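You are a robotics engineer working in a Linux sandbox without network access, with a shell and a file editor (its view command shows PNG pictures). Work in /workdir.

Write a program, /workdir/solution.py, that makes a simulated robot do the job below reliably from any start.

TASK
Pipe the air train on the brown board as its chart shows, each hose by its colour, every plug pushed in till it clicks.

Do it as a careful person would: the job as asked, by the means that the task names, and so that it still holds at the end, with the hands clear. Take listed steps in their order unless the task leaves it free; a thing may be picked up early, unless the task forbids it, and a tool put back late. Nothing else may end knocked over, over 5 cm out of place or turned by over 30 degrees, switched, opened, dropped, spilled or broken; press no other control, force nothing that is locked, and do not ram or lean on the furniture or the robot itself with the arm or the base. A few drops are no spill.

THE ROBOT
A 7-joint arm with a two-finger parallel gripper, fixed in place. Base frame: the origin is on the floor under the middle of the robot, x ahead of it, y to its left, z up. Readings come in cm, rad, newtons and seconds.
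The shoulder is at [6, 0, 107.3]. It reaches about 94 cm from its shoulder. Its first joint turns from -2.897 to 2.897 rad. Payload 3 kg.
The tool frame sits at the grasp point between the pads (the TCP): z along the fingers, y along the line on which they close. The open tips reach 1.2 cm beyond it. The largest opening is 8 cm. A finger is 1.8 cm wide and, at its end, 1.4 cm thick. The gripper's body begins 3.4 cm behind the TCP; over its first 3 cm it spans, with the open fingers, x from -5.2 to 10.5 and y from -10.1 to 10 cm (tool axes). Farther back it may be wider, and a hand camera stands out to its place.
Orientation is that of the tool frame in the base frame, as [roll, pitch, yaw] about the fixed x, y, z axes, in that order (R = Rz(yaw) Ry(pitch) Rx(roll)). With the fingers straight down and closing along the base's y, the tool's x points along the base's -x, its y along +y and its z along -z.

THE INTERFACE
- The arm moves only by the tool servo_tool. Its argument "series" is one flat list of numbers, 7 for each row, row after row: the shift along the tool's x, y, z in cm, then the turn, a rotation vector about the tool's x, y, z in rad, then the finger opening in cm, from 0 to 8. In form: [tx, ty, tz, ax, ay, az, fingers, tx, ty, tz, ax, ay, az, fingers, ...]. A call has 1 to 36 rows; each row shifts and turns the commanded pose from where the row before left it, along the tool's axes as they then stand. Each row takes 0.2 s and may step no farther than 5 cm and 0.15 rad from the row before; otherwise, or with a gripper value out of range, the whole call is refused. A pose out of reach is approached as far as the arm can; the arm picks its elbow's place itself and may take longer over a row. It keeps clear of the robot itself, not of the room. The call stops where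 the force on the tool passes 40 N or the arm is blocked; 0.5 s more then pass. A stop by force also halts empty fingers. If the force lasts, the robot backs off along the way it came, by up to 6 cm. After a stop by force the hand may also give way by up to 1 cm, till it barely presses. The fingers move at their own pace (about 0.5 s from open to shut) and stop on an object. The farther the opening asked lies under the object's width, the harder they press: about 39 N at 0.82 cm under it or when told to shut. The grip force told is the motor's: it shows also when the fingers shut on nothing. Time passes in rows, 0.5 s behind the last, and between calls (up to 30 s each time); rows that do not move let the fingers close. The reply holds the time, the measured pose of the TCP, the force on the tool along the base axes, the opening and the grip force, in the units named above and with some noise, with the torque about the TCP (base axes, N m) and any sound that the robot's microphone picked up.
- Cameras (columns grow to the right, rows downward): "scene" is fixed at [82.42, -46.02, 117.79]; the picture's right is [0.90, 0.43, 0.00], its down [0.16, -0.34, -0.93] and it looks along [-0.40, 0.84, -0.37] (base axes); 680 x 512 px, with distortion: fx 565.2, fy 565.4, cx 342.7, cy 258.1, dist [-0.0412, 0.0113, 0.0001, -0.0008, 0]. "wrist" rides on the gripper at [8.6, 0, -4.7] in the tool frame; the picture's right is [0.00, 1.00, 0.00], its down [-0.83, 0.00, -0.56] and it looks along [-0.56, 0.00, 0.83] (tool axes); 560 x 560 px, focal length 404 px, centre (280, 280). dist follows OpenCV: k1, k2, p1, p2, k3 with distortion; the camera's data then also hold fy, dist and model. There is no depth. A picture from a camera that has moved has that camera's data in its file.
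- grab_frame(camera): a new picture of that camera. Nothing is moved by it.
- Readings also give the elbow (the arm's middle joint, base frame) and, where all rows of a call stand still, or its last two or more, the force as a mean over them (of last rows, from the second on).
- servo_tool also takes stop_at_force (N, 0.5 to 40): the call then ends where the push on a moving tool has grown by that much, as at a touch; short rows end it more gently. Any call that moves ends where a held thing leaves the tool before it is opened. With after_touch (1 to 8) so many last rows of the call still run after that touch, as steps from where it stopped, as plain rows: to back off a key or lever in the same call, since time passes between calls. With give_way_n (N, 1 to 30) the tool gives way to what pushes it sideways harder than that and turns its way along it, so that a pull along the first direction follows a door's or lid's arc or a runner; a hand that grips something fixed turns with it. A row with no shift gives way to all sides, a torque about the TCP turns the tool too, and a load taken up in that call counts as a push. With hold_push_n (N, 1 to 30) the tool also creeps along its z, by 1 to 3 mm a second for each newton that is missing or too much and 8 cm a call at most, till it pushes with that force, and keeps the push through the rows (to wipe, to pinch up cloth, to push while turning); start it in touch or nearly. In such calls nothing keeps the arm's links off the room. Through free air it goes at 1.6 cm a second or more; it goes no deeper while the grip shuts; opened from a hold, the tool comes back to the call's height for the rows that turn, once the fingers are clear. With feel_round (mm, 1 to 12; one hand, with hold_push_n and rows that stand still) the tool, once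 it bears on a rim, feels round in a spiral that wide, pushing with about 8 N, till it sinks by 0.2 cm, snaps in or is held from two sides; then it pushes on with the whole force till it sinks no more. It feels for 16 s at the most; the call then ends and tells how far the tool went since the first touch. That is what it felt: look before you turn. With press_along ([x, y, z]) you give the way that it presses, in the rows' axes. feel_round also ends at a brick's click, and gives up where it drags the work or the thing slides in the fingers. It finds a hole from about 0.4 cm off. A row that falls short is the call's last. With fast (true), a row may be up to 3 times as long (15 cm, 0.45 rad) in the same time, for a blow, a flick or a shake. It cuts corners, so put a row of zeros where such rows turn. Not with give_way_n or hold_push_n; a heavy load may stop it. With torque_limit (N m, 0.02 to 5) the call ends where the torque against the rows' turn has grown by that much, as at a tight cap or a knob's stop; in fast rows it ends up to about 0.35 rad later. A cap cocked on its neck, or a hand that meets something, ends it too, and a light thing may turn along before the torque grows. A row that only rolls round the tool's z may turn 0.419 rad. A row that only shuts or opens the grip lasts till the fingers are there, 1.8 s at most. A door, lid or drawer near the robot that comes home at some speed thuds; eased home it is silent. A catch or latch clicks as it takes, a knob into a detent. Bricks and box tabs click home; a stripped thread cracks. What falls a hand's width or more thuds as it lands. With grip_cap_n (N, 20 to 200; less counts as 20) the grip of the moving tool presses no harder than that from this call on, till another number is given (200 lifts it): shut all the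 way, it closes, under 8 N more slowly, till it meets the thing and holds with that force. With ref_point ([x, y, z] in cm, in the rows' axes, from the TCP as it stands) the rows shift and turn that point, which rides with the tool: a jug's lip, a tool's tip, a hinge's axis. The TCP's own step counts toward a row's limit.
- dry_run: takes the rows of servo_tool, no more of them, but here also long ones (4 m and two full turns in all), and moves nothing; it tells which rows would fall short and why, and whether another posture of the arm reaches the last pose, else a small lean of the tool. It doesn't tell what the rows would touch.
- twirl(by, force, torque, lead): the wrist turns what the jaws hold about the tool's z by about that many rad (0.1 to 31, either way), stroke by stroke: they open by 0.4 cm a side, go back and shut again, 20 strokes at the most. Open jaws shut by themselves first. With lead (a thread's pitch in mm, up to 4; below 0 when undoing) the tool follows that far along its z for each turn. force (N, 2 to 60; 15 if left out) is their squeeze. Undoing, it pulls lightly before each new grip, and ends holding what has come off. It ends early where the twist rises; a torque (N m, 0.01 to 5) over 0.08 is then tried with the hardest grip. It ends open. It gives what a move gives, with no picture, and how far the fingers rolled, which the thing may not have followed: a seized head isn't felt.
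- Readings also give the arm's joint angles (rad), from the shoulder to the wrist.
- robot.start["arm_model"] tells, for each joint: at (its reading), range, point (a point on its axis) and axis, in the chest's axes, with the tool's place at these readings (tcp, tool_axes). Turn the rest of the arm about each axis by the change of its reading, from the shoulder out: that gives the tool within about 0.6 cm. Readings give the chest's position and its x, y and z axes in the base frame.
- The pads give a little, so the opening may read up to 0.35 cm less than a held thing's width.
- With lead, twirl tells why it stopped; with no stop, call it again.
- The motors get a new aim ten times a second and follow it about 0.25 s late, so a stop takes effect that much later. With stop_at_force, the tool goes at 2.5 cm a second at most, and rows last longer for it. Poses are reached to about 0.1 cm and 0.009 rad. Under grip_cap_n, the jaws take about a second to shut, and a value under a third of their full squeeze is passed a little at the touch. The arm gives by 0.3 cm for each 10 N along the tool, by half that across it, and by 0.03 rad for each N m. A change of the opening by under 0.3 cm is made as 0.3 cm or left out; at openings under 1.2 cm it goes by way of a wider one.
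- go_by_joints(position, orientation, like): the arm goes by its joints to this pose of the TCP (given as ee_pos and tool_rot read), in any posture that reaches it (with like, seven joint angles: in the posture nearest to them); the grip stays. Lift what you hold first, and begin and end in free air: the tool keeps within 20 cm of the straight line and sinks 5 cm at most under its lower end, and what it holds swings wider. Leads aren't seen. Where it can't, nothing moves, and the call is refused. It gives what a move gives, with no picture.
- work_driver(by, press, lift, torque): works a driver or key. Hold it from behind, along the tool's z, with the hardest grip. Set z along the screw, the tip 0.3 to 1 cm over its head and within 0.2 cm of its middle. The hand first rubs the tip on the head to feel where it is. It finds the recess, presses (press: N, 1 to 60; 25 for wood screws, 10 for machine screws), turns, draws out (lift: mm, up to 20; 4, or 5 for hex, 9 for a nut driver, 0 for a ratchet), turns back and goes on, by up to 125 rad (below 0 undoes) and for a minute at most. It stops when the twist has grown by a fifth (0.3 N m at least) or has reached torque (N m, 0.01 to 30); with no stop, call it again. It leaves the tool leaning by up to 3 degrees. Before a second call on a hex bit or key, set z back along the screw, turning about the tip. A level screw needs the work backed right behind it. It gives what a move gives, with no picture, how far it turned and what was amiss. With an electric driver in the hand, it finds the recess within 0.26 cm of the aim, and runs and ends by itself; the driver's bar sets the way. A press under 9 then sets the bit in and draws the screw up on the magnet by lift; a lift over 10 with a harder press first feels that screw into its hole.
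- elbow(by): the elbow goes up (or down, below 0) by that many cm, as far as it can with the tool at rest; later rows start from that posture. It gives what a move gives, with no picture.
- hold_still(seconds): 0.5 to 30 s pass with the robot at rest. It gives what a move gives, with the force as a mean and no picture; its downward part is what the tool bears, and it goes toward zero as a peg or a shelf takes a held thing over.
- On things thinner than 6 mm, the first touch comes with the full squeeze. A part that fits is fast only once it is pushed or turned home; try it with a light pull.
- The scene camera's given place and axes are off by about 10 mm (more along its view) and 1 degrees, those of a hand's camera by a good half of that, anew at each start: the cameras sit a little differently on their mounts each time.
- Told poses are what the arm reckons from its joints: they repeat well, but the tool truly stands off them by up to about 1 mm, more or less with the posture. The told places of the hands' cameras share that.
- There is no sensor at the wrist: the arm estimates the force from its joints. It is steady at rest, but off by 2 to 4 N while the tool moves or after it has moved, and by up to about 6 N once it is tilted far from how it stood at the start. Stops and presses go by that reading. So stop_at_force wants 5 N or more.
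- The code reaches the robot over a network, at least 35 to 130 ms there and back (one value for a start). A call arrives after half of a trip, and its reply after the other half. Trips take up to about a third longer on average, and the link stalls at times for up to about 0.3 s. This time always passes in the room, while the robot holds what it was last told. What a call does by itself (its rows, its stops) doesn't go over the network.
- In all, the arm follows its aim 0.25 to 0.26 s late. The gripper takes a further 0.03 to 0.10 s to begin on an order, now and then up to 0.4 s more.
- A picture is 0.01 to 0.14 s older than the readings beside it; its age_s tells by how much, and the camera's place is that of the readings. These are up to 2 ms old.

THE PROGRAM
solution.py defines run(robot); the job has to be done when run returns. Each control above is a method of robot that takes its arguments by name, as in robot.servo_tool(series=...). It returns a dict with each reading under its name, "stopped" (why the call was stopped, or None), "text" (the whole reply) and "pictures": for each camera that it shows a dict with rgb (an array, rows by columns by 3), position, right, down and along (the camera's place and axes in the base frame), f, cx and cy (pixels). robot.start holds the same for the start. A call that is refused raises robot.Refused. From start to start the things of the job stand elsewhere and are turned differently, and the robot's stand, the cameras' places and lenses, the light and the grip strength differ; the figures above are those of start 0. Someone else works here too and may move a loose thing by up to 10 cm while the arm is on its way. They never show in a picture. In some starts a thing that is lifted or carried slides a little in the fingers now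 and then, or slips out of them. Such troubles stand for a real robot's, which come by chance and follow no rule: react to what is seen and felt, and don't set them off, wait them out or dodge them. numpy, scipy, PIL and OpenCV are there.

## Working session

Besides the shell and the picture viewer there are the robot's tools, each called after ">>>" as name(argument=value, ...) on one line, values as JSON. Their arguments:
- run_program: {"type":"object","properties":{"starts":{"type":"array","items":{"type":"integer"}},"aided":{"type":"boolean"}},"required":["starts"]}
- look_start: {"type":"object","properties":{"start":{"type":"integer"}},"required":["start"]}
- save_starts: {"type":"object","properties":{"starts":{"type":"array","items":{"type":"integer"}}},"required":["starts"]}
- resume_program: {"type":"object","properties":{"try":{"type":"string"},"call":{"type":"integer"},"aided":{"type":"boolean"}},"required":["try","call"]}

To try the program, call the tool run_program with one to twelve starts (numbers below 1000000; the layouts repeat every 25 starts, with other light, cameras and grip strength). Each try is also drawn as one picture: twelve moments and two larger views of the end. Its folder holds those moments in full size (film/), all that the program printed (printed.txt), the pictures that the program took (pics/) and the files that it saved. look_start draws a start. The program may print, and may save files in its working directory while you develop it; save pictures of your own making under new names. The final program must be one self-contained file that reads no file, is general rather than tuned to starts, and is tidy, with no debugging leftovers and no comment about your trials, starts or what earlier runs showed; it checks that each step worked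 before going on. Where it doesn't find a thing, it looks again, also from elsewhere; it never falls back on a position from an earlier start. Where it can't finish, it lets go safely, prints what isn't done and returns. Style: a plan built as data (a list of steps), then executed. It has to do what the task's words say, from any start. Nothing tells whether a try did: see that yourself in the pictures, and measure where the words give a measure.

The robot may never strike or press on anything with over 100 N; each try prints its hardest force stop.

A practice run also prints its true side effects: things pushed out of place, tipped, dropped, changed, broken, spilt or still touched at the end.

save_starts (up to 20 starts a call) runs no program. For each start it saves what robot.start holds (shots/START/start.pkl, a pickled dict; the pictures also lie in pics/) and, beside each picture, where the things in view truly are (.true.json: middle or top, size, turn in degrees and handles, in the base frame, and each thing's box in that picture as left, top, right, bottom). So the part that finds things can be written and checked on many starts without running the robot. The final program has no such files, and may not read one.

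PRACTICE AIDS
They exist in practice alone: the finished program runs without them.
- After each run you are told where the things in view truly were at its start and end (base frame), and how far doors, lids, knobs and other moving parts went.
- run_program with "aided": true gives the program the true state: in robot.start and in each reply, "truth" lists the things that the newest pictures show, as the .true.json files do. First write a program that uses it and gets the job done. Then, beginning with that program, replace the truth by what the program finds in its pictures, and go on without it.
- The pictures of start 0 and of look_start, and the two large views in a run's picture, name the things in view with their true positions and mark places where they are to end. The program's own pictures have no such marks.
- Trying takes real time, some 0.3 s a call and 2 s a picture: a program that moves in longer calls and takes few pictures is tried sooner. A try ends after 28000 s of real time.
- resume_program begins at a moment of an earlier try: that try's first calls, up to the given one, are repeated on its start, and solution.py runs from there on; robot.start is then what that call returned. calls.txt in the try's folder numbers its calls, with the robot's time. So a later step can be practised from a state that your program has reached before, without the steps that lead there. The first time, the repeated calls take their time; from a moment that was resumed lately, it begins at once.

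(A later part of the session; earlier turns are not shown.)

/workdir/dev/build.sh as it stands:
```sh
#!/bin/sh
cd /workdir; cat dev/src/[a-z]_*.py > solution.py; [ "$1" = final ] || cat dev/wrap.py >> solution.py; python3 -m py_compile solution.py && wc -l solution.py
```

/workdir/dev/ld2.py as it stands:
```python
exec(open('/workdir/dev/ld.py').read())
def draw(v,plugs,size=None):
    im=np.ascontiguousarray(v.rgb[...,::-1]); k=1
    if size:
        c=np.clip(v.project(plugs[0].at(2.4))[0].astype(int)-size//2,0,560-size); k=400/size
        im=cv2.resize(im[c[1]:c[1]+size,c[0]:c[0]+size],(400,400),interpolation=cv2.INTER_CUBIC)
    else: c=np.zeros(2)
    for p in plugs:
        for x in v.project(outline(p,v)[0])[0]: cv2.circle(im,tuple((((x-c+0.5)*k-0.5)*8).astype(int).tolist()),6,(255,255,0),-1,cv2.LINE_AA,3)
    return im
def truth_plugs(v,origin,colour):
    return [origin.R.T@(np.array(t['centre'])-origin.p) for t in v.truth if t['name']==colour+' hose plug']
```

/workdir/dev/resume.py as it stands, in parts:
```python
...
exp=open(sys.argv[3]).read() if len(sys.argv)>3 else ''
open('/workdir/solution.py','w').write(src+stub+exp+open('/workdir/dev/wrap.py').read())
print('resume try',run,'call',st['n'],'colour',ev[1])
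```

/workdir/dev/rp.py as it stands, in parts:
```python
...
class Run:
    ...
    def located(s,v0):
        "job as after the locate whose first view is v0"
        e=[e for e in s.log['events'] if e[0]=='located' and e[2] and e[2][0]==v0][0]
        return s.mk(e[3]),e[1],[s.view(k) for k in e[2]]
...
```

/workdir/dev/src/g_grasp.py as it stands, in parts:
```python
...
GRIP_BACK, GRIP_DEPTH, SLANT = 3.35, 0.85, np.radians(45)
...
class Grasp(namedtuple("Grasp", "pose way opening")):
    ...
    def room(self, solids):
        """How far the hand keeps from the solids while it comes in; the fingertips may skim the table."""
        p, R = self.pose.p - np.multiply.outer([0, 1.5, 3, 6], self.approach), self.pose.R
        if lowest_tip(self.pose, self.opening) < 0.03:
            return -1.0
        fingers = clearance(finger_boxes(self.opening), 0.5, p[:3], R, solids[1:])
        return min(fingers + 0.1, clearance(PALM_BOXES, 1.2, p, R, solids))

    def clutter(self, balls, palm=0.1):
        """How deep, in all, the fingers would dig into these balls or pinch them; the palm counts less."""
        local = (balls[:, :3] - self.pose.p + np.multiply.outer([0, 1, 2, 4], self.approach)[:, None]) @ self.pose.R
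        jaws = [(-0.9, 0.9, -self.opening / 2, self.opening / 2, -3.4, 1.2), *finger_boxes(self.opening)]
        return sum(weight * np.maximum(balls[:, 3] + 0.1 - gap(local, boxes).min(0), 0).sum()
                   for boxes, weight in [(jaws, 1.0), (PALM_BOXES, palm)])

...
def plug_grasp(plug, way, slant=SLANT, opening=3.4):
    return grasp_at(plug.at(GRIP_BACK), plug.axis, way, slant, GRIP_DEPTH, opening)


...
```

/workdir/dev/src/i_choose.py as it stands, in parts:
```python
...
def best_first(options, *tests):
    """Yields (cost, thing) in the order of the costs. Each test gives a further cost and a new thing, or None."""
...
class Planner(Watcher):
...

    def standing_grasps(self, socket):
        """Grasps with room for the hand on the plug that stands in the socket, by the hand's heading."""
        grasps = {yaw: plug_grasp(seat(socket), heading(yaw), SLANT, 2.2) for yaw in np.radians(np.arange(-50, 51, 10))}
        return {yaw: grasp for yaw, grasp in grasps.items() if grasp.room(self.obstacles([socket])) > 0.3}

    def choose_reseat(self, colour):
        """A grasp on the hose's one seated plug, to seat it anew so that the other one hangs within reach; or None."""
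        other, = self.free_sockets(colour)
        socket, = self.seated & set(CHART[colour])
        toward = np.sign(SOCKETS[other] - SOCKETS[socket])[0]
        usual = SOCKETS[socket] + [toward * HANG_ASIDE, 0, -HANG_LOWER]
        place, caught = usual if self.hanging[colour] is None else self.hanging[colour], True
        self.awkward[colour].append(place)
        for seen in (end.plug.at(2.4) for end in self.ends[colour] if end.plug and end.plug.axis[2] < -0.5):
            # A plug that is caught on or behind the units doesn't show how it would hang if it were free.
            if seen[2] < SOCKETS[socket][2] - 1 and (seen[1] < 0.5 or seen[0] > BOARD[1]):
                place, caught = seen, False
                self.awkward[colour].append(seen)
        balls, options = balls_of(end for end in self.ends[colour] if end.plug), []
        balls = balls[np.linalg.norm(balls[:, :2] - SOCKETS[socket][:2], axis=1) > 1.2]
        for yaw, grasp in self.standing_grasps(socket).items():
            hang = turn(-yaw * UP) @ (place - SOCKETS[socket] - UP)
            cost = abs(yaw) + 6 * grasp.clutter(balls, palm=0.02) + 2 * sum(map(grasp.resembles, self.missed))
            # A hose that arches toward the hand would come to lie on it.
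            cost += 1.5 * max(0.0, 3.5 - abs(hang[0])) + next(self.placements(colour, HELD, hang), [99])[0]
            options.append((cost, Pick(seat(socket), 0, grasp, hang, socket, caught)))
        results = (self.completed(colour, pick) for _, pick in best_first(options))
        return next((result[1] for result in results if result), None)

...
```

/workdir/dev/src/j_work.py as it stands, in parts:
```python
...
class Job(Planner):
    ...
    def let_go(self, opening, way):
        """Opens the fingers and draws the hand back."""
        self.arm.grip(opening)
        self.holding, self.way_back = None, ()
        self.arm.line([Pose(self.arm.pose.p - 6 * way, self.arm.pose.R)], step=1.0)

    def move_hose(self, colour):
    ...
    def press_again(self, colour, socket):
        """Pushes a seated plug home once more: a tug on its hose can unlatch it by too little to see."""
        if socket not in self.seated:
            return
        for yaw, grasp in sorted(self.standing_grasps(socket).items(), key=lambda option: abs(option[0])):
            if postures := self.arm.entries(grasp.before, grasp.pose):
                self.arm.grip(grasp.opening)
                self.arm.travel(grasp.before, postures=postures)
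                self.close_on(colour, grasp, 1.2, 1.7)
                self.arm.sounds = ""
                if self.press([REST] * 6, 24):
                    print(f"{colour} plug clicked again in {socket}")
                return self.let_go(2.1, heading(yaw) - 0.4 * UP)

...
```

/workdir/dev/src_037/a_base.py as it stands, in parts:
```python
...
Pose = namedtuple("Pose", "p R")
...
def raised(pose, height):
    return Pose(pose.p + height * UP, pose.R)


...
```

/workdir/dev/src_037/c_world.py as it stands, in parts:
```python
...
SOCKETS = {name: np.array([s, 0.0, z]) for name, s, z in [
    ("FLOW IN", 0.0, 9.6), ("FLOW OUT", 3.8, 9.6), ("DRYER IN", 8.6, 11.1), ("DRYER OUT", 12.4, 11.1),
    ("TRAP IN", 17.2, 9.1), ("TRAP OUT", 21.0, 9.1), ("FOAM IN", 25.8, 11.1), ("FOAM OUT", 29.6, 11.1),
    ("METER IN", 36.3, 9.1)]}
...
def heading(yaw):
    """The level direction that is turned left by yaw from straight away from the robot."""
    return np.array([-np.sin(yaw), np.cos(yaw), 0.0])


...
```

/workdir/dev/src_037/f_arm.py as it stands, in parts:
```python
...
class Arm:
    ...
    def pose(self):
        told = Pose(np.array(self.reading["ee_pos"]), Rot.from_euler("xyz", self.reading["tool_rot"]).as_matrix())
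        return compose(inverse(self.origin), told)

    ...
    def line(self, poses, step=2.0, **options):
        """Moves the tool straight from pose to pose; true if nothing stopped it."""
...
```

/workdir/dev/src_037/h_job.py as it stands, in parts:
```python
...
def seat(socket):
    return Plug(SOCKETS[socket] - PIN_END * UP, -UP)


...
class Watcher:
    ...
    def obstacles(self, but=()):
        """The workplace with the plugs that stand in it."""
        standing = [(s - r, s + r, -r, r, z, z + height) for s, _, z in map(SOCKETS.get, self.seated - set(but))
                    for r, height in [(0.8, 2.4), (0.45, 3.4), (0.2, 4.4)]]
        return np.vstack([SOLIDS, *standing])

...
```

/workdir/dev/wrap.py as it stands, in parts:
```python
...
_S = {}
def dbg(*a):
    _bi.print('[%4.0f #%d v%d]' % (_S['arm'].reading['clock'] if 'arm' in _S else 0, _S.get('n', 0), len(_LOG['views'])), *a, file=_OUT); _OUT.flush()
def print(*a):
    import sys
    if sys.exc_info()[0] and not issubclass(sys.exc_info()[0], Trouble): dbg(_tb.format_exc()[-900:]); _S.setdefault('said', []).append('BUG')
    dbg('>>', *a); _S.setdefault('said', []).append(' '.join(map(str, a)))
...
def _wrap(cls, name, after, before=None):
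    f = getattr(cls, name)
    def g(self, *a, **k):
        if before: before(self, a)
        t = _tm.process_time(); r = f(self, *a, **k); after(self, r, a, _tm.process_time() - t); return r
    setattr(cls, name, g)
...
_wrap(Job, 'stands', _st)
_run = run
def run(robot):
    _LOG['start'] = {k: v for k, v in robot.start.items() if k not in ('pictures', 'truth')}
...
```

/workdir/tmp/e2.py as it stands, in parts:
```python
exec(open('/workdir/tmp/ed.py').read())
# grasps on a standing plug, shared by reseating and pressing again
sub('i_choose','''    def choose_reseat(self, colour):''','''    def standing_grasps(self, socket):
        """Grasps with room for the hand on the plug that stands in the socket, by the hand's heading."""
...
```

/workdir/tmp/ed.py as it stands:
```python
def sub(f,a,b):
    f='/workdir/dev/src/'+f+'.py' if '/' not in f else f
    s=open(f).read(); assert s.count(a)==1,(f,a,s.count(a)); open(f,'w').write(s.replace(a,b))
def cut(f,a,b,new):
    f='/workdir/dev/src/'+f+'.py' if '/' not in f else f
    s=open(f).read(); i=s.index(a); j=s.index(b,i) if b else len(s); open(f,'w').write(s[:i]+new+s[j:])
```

>>> resume_program(try="037_start217", call=658, aided=true)

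```text
start 217: the program ran to its end; ended at 1894 s after 464 calls; force stops 1, the hardest at 40 N; side effects: none; picture: runs/038_start217/film.png
truly, at the start (base frame, cm): blue air hose middle [59.1, 18.6, 74.4]; blue hose plug middle [52.9, 8.5, 74.7], turned -50.0 degrees; blue hose plug middle [50.5, 11.8, 74.7], turned -47.0 degrees; red air hose middle [20.3, 46.2, 74.4]; red hose plug middle [28.2, 37.0, 74.7], turned 5.0 degrees; red hose plug middle [23.4, 36.2, 74.7], turned 10.0 degrees; yellow air hose middle [44.0, 16.3, 74.4]; yellow hose plug middle [34.4, 22.1, 74.7], turned -142.0 degrees; yellow hose plug middle [38.2, 25.1, 74.7], turned -138.0 degrees; green air hose middle [68.7, 13.3, 74.4]; green hose plug middle [67.2, 1.5, 74.7], turned -26.0 degrees; green hose plug middle [62.9, 3.8, 74.7], turned -27.0 degrees; black air hose middle [15.8, 65.5, 76.9]; black hose plug middle [2.5, 64.4, 74.7], turned -56.0 degrees
truly, at the end (base frame, cm): blue air hose middle [32.4, 48.0, 95.8]; blue hose plug middle [36.9, 41.7, 86.1], turned 162.0 degrees; blue hose plug middle [28.2, 50.5, 84.6], turned 75.0 degrees; red air hose middle [39.5, 41.9, 94.6]; red hose plug middle [46.4, 32.3, 86.2], turned 82.0 degrees; red hose plug middle [30.9, 47.8, 84.6], turned 174.0 degrees; yellow air hose middle [45.1, 35.0, 96.0]; yellow hose plug middle [49.1, 29.6, 86.1], turned 93.0 degrees; yellow hose plug middle [40.5, 38.3, 84.8], turned 68.0 degrees; green air hose middle [48.1, 26.4, 89.9]; green hose plug middle [53.8, 24.9, 84.1], turned 140.0 degrees; green hose plug middle [43.1, 35.6, 84.1], turned 136.0 degrees; black air hose middle [29.4, 53.1, 91.6]; black hose plug middle [34.2, 44.4, 86.1], turned 56.0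 degrees
press on the plug in FLOW IN: the fingers closed to 0.00 cm | press on the plug in FLOW IN: the fingers closed to 0.00 cm | check the green hose: the green plug doesn't stand in TRAP OUT | check the blue hose: the blue plug doesn't stand in FLOW IN
```

```bash
cd /workdir; cut -c1-220 runs/038_start217/dbg.txt | grep -v refused
```

```text
[1210 #14 v3] located black [0, 1, 2] (([-27.9, -8.3, 0.7], [0.05, -1.0, 0.01]), 38, [8.5, -7.3]) err [0.2]
[1210 #14 v3]  pick [-27.93  -8.28   0.75] way [ 0.   -0.01 -1.  ] skew 0 slant 45 3.4 room 1.1 hose 0.52 DRYER IN 0  0s
[1258 #46 v7]   into DRYER IN depths [0.23 0.73 1.03 1.04 1.44] off [ 0.04 -0.06]
[1260 #47 v7] >> black plug clicked into DRYER IN
[1261 #48 v7]       1 {} [ 8.55 -6.87 14.66] [-0.5, -2.7, 0.7] 2.09 None
[1265 #50 v7]       3 {'stop_at_force': 12} [-0.01 -2.23 12.05] [1.4, -2.3, 1.2] 2.09 None
[1267 #51 v7]       5 {'stop_at_force': 12} [-0.03 -0.87 11.53] [1.4, -3.6, 0.7] 2.09 None
[1268 #52 v7]       1 {} [-0.01 -0.87 11.53] [1.3, -3.7, 0.7] 0.0 None
[1268 #52 v7] >> press on the plug in FLOW IN: the fingers closed to 0.00 cm
[1269 #53 v7]       1 {} [-0.01 -0.87 11.53] [1.3, -3.8, 0.7] 1.21 None
[1271 #54 v7]       6 {} [ 0.03 -5.12 15.71] [0.5, -2.9, 0.1] 1.21 None
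[1272 #55 v7]       1 {} [ 0.02 -5.1  15.69] [0.5, -2.8, 0.1] 2.2 None
[1275 #57 v7]       3 {'stop_at_force': 12} [-0.01 -2.31 12.03] [-0.4, -3.1, 1.3] 2.2 None
[1277 #58 v7]       6 {'stop_at_force': 12} [ 0.   -0.89 11.54] [-0.8, -3.6, 0.7] 2.2 None
[1278 #59 v7]       1 {} [ 0.05 -0.85 11.53] [-0.4, -3.5, 0.8] 0.0 None
[1278 #59 v7] >> press on the plug in FLOW IN: the fingers closed to 0.00 cm
[1279 #60 v7]       1 {} [ 0.05 -0.85 11.53] [-0.4, -3.5, 0.8] 1.21 None
[1281 #61 v7]       6 {} [ 0.03 -5.02 15.74] [-0.8, -2.6, 0.1] 1.21 None
[1282 #62 v7]       1 {} [ 0.01 -5.05 15.77] [-1.0, -2.8, 0.2] 2.2 None
[1286 #64 v7]       3 {'stop_at_force': 12} [ 3.79 -2.24 11.92] [-0.3, -3.6, 1.5] 2.2 None
[1287 #65 v7]       5 {'stop_at_force': 12} [ 3.76 -0.88 11.65] [0.2, -4.3, 0.7] 2.2 None
[1288 #66 v7]       1 {} [ 3.77 -0.89 11.62] [0.1, -4.0, 3.6] 1.39 None
[1290 #67 v7]       6 {'hold_push_n': 24} [ 3.76 -0.93 11.6 ] [0.6, -6.5, 25.7] 1.39 None
[1292 #68 v7]       1 {} [ 3.77 -0.93 11.61] [0.0, -4.1, 1.3] 2.09 None
[1294 #69 v7]       7 {} [ 3.85 -6.84 13.25] [0.6, -3.1, 1.7] 2.09 None
[1294 #70 v7]       1 {} [ 3.82 -6.82 13.24] [0.7, -2.8, 1.5] 2.09 None
[1298 #72 v7]       3 {'stop_at_force': 12} [ 8.61 -2.34 13.42] [-0.6, -4.1, 0.5] 2.09 None
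[1300 #73 v7]       6 {'stop_at_force': 12} [ 8.61 -0.86 13.04] [-1.2, -3.6, 0.3] 2.09 None
[1301 #74 v7]       1 {} [ 8.59 -0.87 13.07] [-1.6, -3.1, 0.7] 1.41 None
[1303 #75 v7]       6 {'hold_push_n': 24} [ 8.58 -0.84 12.99] [-0.3, -4.9, 22.2] 1.39 None
[1305 #76 v7]       1 {} [ 8.58 -0.84 12.99] [-0.6, -3.5, 0.3] 2.09 None
[1307 #77 v7]       7 {} [ 8.66 -6.82 14.66] [-0.4, -3.0, 1.8] 2.09 None
[1308 #78 v7]       1 {} [ 8.63 -6.82 14.65] [-0.6, -3.1, 1.9] 2.09 None
[1311 #80 v7]       3 {'stop_at_force': 12} [12.45 -2.22 13.47] [-0.1, -4.3, 0.5] 2.09 None
[1313 #81 v7]       5 {'stop_at_force': 12} [12.39 -0.9  12.98] [-0.5, -5.0, 0.4] 2.09 None
[1314 #82 v7]       1 {} [12.35 -0.93 12.99] [-1.5, -4.1, 0.3] 1.47 None
[1316 #83 v7]       6 {'hold_push_n': 24} [12.36 -0.95 12.96] [1.5, -5.3, 23.0] 1.47 None
[1317 #84 v7]       1 {} [12.36 -0.95 12.97] [-0.1, -4.6, -0.2] 2.07 None
[1319 #85 v7]       7 {} [12.4  -6.89 14.62] [0.4, -3.2, 0.7] 2.07 None
[1320 #86 v7]       1 {} [12.39 -6.87 14.62] [0.3, -3.2, 0.7] 2.07 None
[1324 #88 v7]       3 {'stop_at_force': 12} [25.73 -2.34 13.49] [-0.6, -4.1, 0.5] 2.07 None
[1326 #89 v7]       6 {'stop_at_force': 12} [25.77 -0.86 13.03] [-2.3, -4.4, 1.5] 2.07 None
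[1327 #90 v7]       1 {} [25.77 -0.88 13.05] [-1.8, -3.4, 0.9] 1.43 None
[1329 #91 v7]       6 {'hold_push_n': 24} [25.79 -0.93 12.77] [-1.2, -4.5, 26.0] 1.43 None
[1330 #92 v7]       1 {} [25.79 -0.97 12.78] [-2.0, -4.4, 0.7] 2.13 None
[1333 #93 v7]       7 {} [25.79 -6.83 14.45] [0.4, -3.1, -0.5] 2.13 None
[1334 #94 v7]       1 {} [25.77 -6.82 14.45] [0.2, -3.2, -0.4] 2.13 None
[1337 #96 v7]       3 {'stop_at_force': 12} [29.61 -2.26 13.52] [-0.8, -4.6, 0.6] 2.13 None
[1339 #97 v7]       5 {'stop_at_force': 12} [29.68 -0.92 13.07] [-0.9, -3.6, 0.4] 2.13 None
[1340 #98 v7]       1 {} [29.65 -0.93 13.11] [-1.1, -2.7, 1.8] 1.39 None
[1342 #99 v7]       6 {'hold_push_n': 24} [29.62 -0.94 13.06] [-0.8, -4.3, 24.4] 1.39 None
[1343 #100 v7]       1 {} [29.62 -0.94 13.07] [-0.2, -3.2, 1.1] 2.09 None
[1345 #101 v7]       7 {} [29.68 -6.91 14.75] [0.8, -3.0, 1.3] 2.09 None
[1346 #102 v7]       1 {} [29.67 -6.88 14.73] [1.0, -2.7, 1.2] 2.09 None
[1350 #104 v7]       3 {'stop_at_force': 12} [36.31 -2.38 11.57] [-0.1, -3.2, 1.8] 2.09 None
[1351 #105 v7]       6 {'stop_at_force': 12} [36.31 -0.84 11.11] [-1.3, -3.8, 2.0] 2.09 None
[1352 #106 v7]       1 {} [36.35 -0.8  11.12] [-2.9, -4.0, 1.5] 1.39 None
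[1354 #107 v7]       6 {'hold_push_n': 24} [36.3  -0.81 11.09] [0.1, -3.4, 22.4] 1.39 None
[1356 #108 v7]       1 {} [36.29 -0.83 11.11] [-1.5, -3.6, 1.7] 2.09 None
[1358 #109 v7]       7 {} [36.29 -6.76 12.68] [-0.3, -2.8, 1.3] 2.09 None
[1360 #110 v7]       1 {} [36.32 -6.77 12.65] [-0.4, -2.4, 1.7] 7.99 None
[1421 #151 v16]    stands? green TRAP OUT False [13, 14, 15]
[1421 #151 v16] >> check the green hose: the green plug doesn't stand in TRAP OUT
[1465 #182 v25] located green [22, 23, 24] (None, 52, None) err [] truth [[36.2, -0.1, 10.0], [35.2, -7.2, 2.6]]
[1465 #182 v25]  RESEAT [30.5  0.   2.6] ('METER IN', array([0., 1., 0.]), array([-5.8,  0. , -7.5]), 'METER IN', '50', array([32.02, -3.92,  2.6 ])) 3s
[1471 #183 v25]       1 {} [ 38.94 -13.91  32.95] [-1.2, -1.7, 1.7] 2.2 None
[1478 #186 v25]       3 {'stop_at_force': 12} [36.38 -2.31 11.44] [-1.2, -4.4, 2.2] 2.2 None
[1480 #187 v25]       6 {'stop_at_force': 12} [36.35 -0.87 11.17] [-1.0, -6.2, 2.5] 2.2 None
[1481 #188 v25]       1 {} [36.28 -0.85 11.18] [-1.2, -6.1, 4.3] 1.39 None
[1481 #189 v25]    ! servo_tool ['heard: pop']  [-0.1, -3.4, -0.7] w 1.39
[1484 #189 v25]       4 {} [36.3  -0.77 13.01] [-0.1, -3.4, -0.7] 1.39 None
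[1496 #199 v26]    held change [ 0.09 -0.06 -0.2 ] th 44.8>39.8 (39.8) sharp 34 w 1.39
[1499 #200 v26]       10 {} [37.02 -0.63 13.64] [-1.3, -2.9, 0.5] 1.39 None
[1501 #203 v27]       2 {} [37.   -0.58 12.66] [-0.7, -3.1, 0.0] 1.39 None
[1502 #204 v27]       1 {} [36.95 -0.62 12.73] [-0.7, -3.3, -0.1] 1.39 None
[1505 #205 v27]       9 {'stop_at_force': 8} [36.96 -0.59 12.02] [-1.8, -3.4, 5.4] 1.39 None
[1506 #206 v27]       6 {'hold_push_n': 24} [36.98 -0.64 11.07] [-5.5, -4.1, 21.3] 1.39 None
[1508 #207 v27]       1 {} [37.01 -0.66 11.08] [0.1, -4.3, 0.2] 2.09 None
[1508 #207 v27]   into METER IN depths [0.42 1.35] off [-0.03  0.04]
[1510 #208 v27]       7 {} [41.54 -4.5  12.74] [0.2, -1.3, 1.0] 2.09 None
[1510 #208 v27] >> green plug clicked into METER IN
[1511 #209 v27]       1 {} [41.55 -4.49 12.74] [0.3, -1.3, 0.9] 8.01 None
[1526 #221 v30] located green [27, 28, 29] (([33.3, -5.9, 2.3], [-0.28, -0.06, -0.96]), 38, np.False_) err [0.2]
[1526 #221 v30]  pick [33.34 -5.93  2.32] way [ 0.09  0.99 -0.08] skew -16 slant 45 3.4 room 0.7 hose 0.50 TRAP OUT 0  0s
[1528 #222 v30]       1 {} [ 38.93 -16.47  16.78] [-0.5, -1.8, 1.5] 3.43 None
[1541 #229 v31]       3 {'stop_at_force': 12} [33.42 -8.21  3.8 ] [-0.4, -3.1, 1.1] 3.43 None
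[1543 #230 v31]       6 {'stop_at_force': 12} [33.56 -6.71  3.37] [-0.5, -2.1, 0.6] 3.43 None
[1544 #231 v31]       1 {} [33.47 -6.72  3.5 ] [-1.5, -1.4, 3.8] 1.39 None
[1546 #234 v32]       3 {} [33.42 -8.67  4.04] [0.3, -3.0, 1.7] 1.39 None
[1552 #240 v33]    held change [ 0.08  0.03 -0.15] th 45.2>43.5 (42.0) sharp 35 w 1.39
[1555 #241 v33]       10 {} [20.92 -0.9  13.75] [-2.5, -4.3, 0.5] 1.39 None
[1558 #244 v34]       2 {} [21.04 -0.86 12.8 ] [-1.9, -4.8, 1.4] 1.39 None
[1559 #245 v34]       1 {} [21.03 -0.87 12.82] [-1.8, -4.8, 1.4] 1.39 None
[1561 #246 v34]       9 {'stop_at_force': 8} [20.92 -0.94 12.37] [-2.0, -4.8, 1.2] 1.39 stopped in row 8: the force on the tool changed by as much as was asked; the commanded pose now lies on the row's line, as far along
[1563 #247 v34]       4 {'hold_push_n': 13} [21.02 -0.94 12.05] [-1.0, -7.3, 8.0] 1.39 None
[1564 #248 v34]       6 {'hold_push_n': 24} [21.   -0.94 11.17] [-0.8, -7.1, 11.0] 1.39 None
[1566 #249 v34]       1 {} [20.93 -0.94 11.17] [-2.9, -2.0, 1.2] 2.07 None
[1566 #249 v34]   into TRAP OUT depths [0.17 0.49 1.37] off [-0.01 -0.07]
[1568 #250 v34]       7 {} [20.9  -6.84 13.24] [0.1, -3.3, 0.5] 2.09 None
[1568 #250 v34] >> green plug clicked into TRAP OUT
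[1569 #251 v34]       1 {} [20.93 -6.83 13.23] [-0.5, -3.0, 0.0] 8.01 None
[1615 #281 v40]    stands? blue FLOW IN False [37, 38, 39]
[1615 #281 v40] >> check the blue hose: the blue plug doesn't stand in FLOW IN
[1657 #313 v49] located blue [46, 47, 48] (None, 53, None) err [] truth [[12.3, -0.1, 12.0], [22.8, 2.2, 3.5]]
[1657 #313 v49]  RESEAT [6.6 0.  4.6] ('DRYER OUT', array([0., 1., 0.]), array([-5.8,  0. , -7.5]), 'DRYER OUT', '50', array([ 8.12, -3.92,  4.6 ])) 1s
[1662 #314 v49]       1 {} [21.65 -8.2  32.97] [-1.5, -1.4, 1.4] 2.2 None
[1672 #320 v49]       3 {'stop_at_force': 12} [12.35 -2.3  13.56] [-0.3, -3.2, 1.4] 2.2 None
[1674 #321 v49]       6 {'stop_at_force': 12} [12.52 -0.81 13.  ] [-0.4, -2.7, 0.9] 2.2 None
[1675 #322 v49]       1 {} [12.42 -0.79 13.05] [-2.4, -2.5, 1.9] 1.47 None
[1675 #323 v49]    ! servo_tool ['heard: pop']  [-1.2, -2.4, -0.3] w 1.47
[1678 #323 v49]       5 {} [12.46 -0.85 14.99] [-1.2, -2.4, -0.3] 1.47 None
[1696 #334 v50]       10 {} [12.94 -0.45 15.75] [-4.5, -4.2, 0.1] 1.45 None
[1697 #336 v51]    held change [-0.1   0.02  0.07] th 45.3>46.8 (48.5) sharp 35 w 1.45
[1698 #337 v51]       3 {} [12.85 -0.47 14.75] [-3.0, -3.6, 2.4] 1.45 None
[1699 #338 v51]       1 {} [12.93 -0.46 14.76] [-2.8, -3.4, 2.4] 1.45 None
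[1701 #339 v51]       9 {'stop_at_force': 8} [12.92 -0.49 14.31] [-2.9, -2.4, 2.2] 1.45 stopped in row 6: the force on the tool changed by as much as was asked; the commanded pose now lies on the row's line, as far along
[1702 #340 v51]       4 {'hold_push_n': 13} [12.9  -0.47 13.99] [-3.2, -2.4, 9.3] 1.45 None
[1704 #341 v51]       6 {'hold_push_n': 24} [12.9  -0.52 13.11] [-2.5, -2.6, 14.3] 1.45 None
[1706 #342 v51]       1 {} [12.92 -0.54 13.19] [-3.2, -4.2, 3.0] 2.05 None
[1706 #342 v51]   into DRYER OUT depths [0.12 0.44 1.32] off [-0.04 -0.02]
[1708 #343 v51]       7 {} [17.28 -4.3  14.98] [-5.0, 4.0, -1.0] 2.07 None
[1708 #343 v51] >> blue plug clicked into DRYER OUT
[1710 #344 v51]       1 {} [17.14 -4.26 14.93] [-5.2, 2.0, -0.1] 7.94 None
[1736 #360 v54] located blue [51, 52, 53] (([7.3, -2.2, 6.2], [0.36, -0.12, -0.92]), 38, np.False_) err [0.1]
[1736 #360 v54]  RESEAT [ 7.27 -2.16  6.22] ('DRYER OUT', array([0., 1., 0.]), array([-5.13, -2.16, -5.88]), 'DRYER OUT', '50', array([10.08, -5.06,  6.22])) 1s
[1739 #361 v54]       1 {} [ 15.   -16.44  18.4 ] [-2.2, -1.7, 0.3] 2.2 None
[1744 #364 v54]    other posture [-0.17  0.    0.95  2.6  -2.18  0.03  1.67] [ 0.21  0.    0.57  2.61 -2.17  0.03  1.66]
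[1752 #368 v54]       3 {'stop_at_force': 12} [12.4  -2.32 13.54] [-1.0, -4.7, 0.9] 2.2 None
[1754 #369 v54]       6 {'stop_at_force': 12} [12.42 -0.86 13.04] [-1.1, -4.3, -0.2] 2.2 None
[1755 #370 v54]       1 {} [12.44 -0.87 13.05] [-0.3, -5.0, 0.2] 1.47 None
[1755 #371 v54]    ! servo_tool ['heard: pop']  [-1.4, -4.0, 0.0] w 1.47
[1758 #371 v54]       5 {} [12.35 -0.84 15.1 ] [-1.4, -4.0, 0.0] 1.47 None
[1770 #379 v55]       10 {} [12.87 -0.51 15.67] [-4.9, -2.8, 0.7] 1.47 None
[1772 #381 v56]    held change [-0.12  0.    0.09] th 44.9>47.3 (48.6) sharp 33 w 1.47
[1773 #382 v56]       2 {} [12.91 -0.42 14.76] [-4.5, -2.7, 2.1] 1.47 None
[1774 #383 v56]       1 {} [12.96 -0.49 14.72] [-4.0, -2.3, 2.0] 1.47 None
[1776 #384 v56]       9 {'stop_at_force': 8} [12.87 -0.49 14.05] [-3.1, -2.1, 7.4] 1.47 None
[1778 #385 v56]       6 {'hold_push_n': 24} [12.9  -0.52 13.04] [-2.2, -3.1, 14.5] 1.47 None
[1780 #386 v56]       1 {} [12.91 -0.54 13.11] [-2.3, -2.9, 0.8] 2.07 None
[1780 #386 v56]   into DRYER OUT depths [0.38 1.38] off [-0.03  0.01]
[1782 #387 v56]       7 {} [17.33 -4.24 14.98] [-4.7, 2.4, 1.3] 2.07 None
[1782 #387 v56] >> blue plug clicked into DRYER OUT
[1784 #388 v56]       1 {} [17.16 -4.28 14.94] [-5.9, 0.6, 1.9] 7.94 None
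[1806 #402 v58]       2 {'stop_at_force': 15} [ 15.26 -13.28  18.35] [-0.8, -1.3, 0.7] 7.99 None
[1807 #404 v59] located blue [56, 57, 58] (([4.4, -6.1, 2.3], [0.3, -0.16, -0.94]), 38, np.False_) err [0.1]
[1807 #404 v59]  pick [ 4.41 -6.13  2.29] way [ 0.05  0.99 -0.15] skew 0 slant 45 3.4 room 0.6 hose 0.56 FLOW IN 0  0s
[1810 #405 v59]       1 {} [ 15.26 -13.28  18.36] [-1.4, -0.5, 0.4] 3.41 None
[1823 #413 v60]       3 {'stop_at_force': 12} [ 3.87 -8.22  3.93] [-0.4, -2.0, 1.1] 3.41 None
[1825 #414 v60]       6 {'stop_at_force': 12} [ 4.11 -6.85  3.42] [-0.6, -2.8, 1.0] 3.41 None
[1826 #415 v60]       1 {} [ 4.11 -6.85  3.42] [-0.6, -2.8, 1.0] 1.45 None
[1829 #418 v61]       3 {} [ 4.   -8.78  4.29] [-0.1, -3.7, 1.1] 1.45 None
[1836 #424 v62]       10 {} [-0.13 -0.81 14.24] [-1.3, -4.3, 1.5] 1.45 None
[1839 #427 v63]       2 {} [-0.09 -0.68 13.33] [-1.0, -3.1, 2.0] 1.45 None
[1840 #428 v63]       1 {} [-0.01 -0.82 13.35] [0.0, -3.5, 2.3] 1.45 None
[1843 #429 v63]       9 {'stop_at_force': 8} [-0.03 -0.85 12.73] [-0.3, -2.9, 4.9] 1.45 stopped in row 9: the force on the tool changed by as much as was asked; the commanded pose now lies on the row's line, as far along
[1845 #430 v63]       6 {'hold_push_n': 24} [-0.05 -0.87 12.05] [-0.4, -4.5, 21.2] 1.45 None
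[1847 #431 v63]       7 {'hold_push_n': 27} [-0.02 -0.79 11.65] [0.3, -7.5, 25.7] 1.45 None
[1849 #432 v63]       1 {} [-0.01 -0.84 11.66] [-1.2, -1.0, 2.1] 2.16 None
[1849 #432 v63]   into FLOW IN depths [0.32 0.99 1.42] off [ 0.03 -0.13]
[1851 #433 v63]       7 {} [-0.05 -6.52 13.37] [-0.2, -3.3, 1.8] 2.16 None
[1851 #433 v63] >> blue plug clicked into FLOW IN
[1852 #434 v63]       1 {} [-0.07 -6.52 13.35] [-0.4, -3.2, 1.9] 7.96 None
```

```bash
cd /workdir; dev/build.sh; cat > tmp/k18.py <<'EOF'
exec(open('/workdir/dev/rp.py').read())
R=Run('037_start217'); j,c,v=R.located(117); j.seated=set(SOCKETS)
for op in (2.2,2.0):
  for s in SOCKETS:
    print(op,s.ljust(10),np.array([plug_grasp(seat(s),heading(y),SLANT,op).room(j.obstacles([s])) for y in np.radians(np.arange(-50,51,10))]).round(2))
EOF
python tmp/k18.py
```

```text
2006 solution.py
2.2 FLOW IN    [ 0.45  0.57  0.57  0.53  0.53  0.41  0.06 -0.87 -1.7  -1.58 -1.65]
2.2 FLOW OUT   [-0.53 -0.59 -0.54 -0.27  0.06  0.34  0.1  -0.87 -1.7  -1.58 -1.65]
2.2 DRYER IN   [-0.08  0.05  0.1   0.53  0.53  0.41  0.06 -0.27 -0.54 -0.59 -0.53]
2.2 DRYER OUT  [-0.53 -0.59 -0.54 -0.27  0.06  0.41  0.53  0.53  0.34  0.19  0.11]
2.2 TRAP IN    [-1.49 -1.65 -1.6  -0.93 -0.16  0.1   0.06 -0.93 -1.6  -1.65 -1.36]
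2.2 TRAP OUT   [-1.36 -1.65 -1.6  -0.93  0.06  0.1  -0.16 -0.93 -1.6  -1.65 -1.49]
2.2 FOAM IN    [ 0.11  0.19  0.34  0.53  0.53  0.41  0.06 -0.27 -0.54 -0.59 -0.53]
2.2 FOAM OUT   [-0.53 -0.59 -0.54 -0.27  0.06  0.41  0.53  0.53  0.57  0.55  0.45]
2.2 METER IN   [-1.62 -1.55 -1.28 -0.81  0.01  0.57  0.57  0.57  0.57  0.57  0.45]
2.0 FLOW IN    [ 0.45  0.57  0.57  0.57  0.57  0.42  0.06 -0.87 -1.7  -1.58 -1.65]
2.0 FLOW OUT   [-0.52 -0.59 -0.45 -0.27  0.06  0.36  0.17 -0.87 -1.7  -1.58 -1.65]
2.0 DRYER IN   [-0.07  0.13  0.1   0.57  0.57  0.42  0.06 -0.27 -0.45 -0.59 -0.52]
2.0 DRYER OUT  [-0.52 -0.59 -0.45 -0.27  0.06  0.42  0.57  0.57  0.44  0.19  0.15]
2.0 TRAP IN    [-1.49 -1.65 -1.6  -0.93 -0.09  0.2   0.06 -0.93 -1.6  -1.65 -1.36]
2.0 TRAP OUT   [-1.36 -1.65 -1.6  -0.93  0.06  0.2  -0.09 -0.93 -1.6  -1.65 -1.49]
2.0 FOAM IN    [ 0.15  0.19  0.44  0.57  0.57  0.42  0.06 -0.27 -0.45 -0.59 -0.52]
2.0 FOAM OUT   [-0.52 -0.59 -0.45 -0.27  0.06  0.42  0.57  0.57  0.57  0.55  0.45]
2.0 METER IN   [-1.62 -1.55 -1.28 -0.81  0.01  0.57  0.57  0.57  0.57  0.57  0.45]
```

```bash
cd /workdir; cat > tmp/e3.py <<'EOF'
exec(open('/workdir/tmp/ed.py').read())
cut('i_choose','    def standing_grasps','    def choose_reseat','''    def standing_grasps(self, socket):
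        """Grasps on the plug that stands in the socket, each with a cost and the hand's heading; the best first."""
        options = []
        for yaw in np.radians(np.arange(-50, 51, 10)):
            grasp = plug_grasp(seat(socket), heading(yaw), SLANT, 2.1)
            if (room := grasp.room(self.obstacles([socket]))) > 0.1:
                options.append((abs(yaw) + 10 * max(0.0, 0.4 - room), (grasp, yaw)))
        return best_first(options)

''')
sub('i_choose','for yaw, grasp in self.standing_grasps(socket).items():','for cost, (grasp, yaw) in self.standing_grasps(socket):')
sub('i_choose','cost = abs(yaw) + 6 * grasp.clutter(balls, palm=0.02)','cost += 6 * grasp.clutter(balls, palm=0.02)')
sub('j_work','for yaw, grasp in sorted(self.standing_grasps(socket).items(), key=lambda option: abs(option[0])):','for _, (grasp, yaw) in self.standing_grasps(socket):')
sub('j_work','''        self.arm.line([Pose(self.arm.pose.p - 6 * way, self.arm.pose.R)], step=1.0)
''','''        clear = Pose(self.arm.pose.p - 6 * way, self.arm.pose.R)
        if not self.arm.line([clear], step=1.0):
            self.arm.line([raised(clear, 2)], step=0.5)
''')
sub('/workdir/dev/wrap.py','''_run = run
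''','''def _pb(s, a): _S['z0'] = s.arm.pose.p.copy()
def _pa(s, r, a, t):
    if _S.get('again'): _S['again'].append('%s %.2f%s' % (_S['again'][0], _S['z0'][2] - s.arm.pose.p[2], ' SNAP' if r else ''))
_wrap(Job, 'press', _pa, _pb)
def _gb(s, a): _S['again'] = [a[1]]
def _ga(s, r, a, t):
    x = _S.pop('again'); _S.setdefault('drops', []).extend(x[1:] or [a[1] + ' SKIPPED'])
    if a[1] == 'METER IN': dbg('again', ', '.join(_S['drops']))
_wrap(Job, 'press_again', _ga, _gb)
_run = run
''')
EOF
python tmp/e3.py; dev/build.sh; python tmp/k18.py | head -1; cat dev/show.sh
```

```text
2021 solution.py
2.2 FLOW IN    [ 0.45  0.57  0.57  0.53  0.53  0.41  0.06 -0.87 -1.7  -1.58 -1.65]
#!/bin/sh
# compact dbg view: dev/show.sh RUN [from [to]]
grep -v "clicked into" /workdir/runs/$1/dbg.txt | sed -E 's/ +/ /g; s/\[ /[/g; s/ \]/]/g; s/, /,/g; s/stopped in row [0-9]+: //; s/the force on the tool changed by as much as was asked.*ro /touch /' | cut -c1-${W:-190} | sed -n "${2:-1},${3:-\$}p"
```

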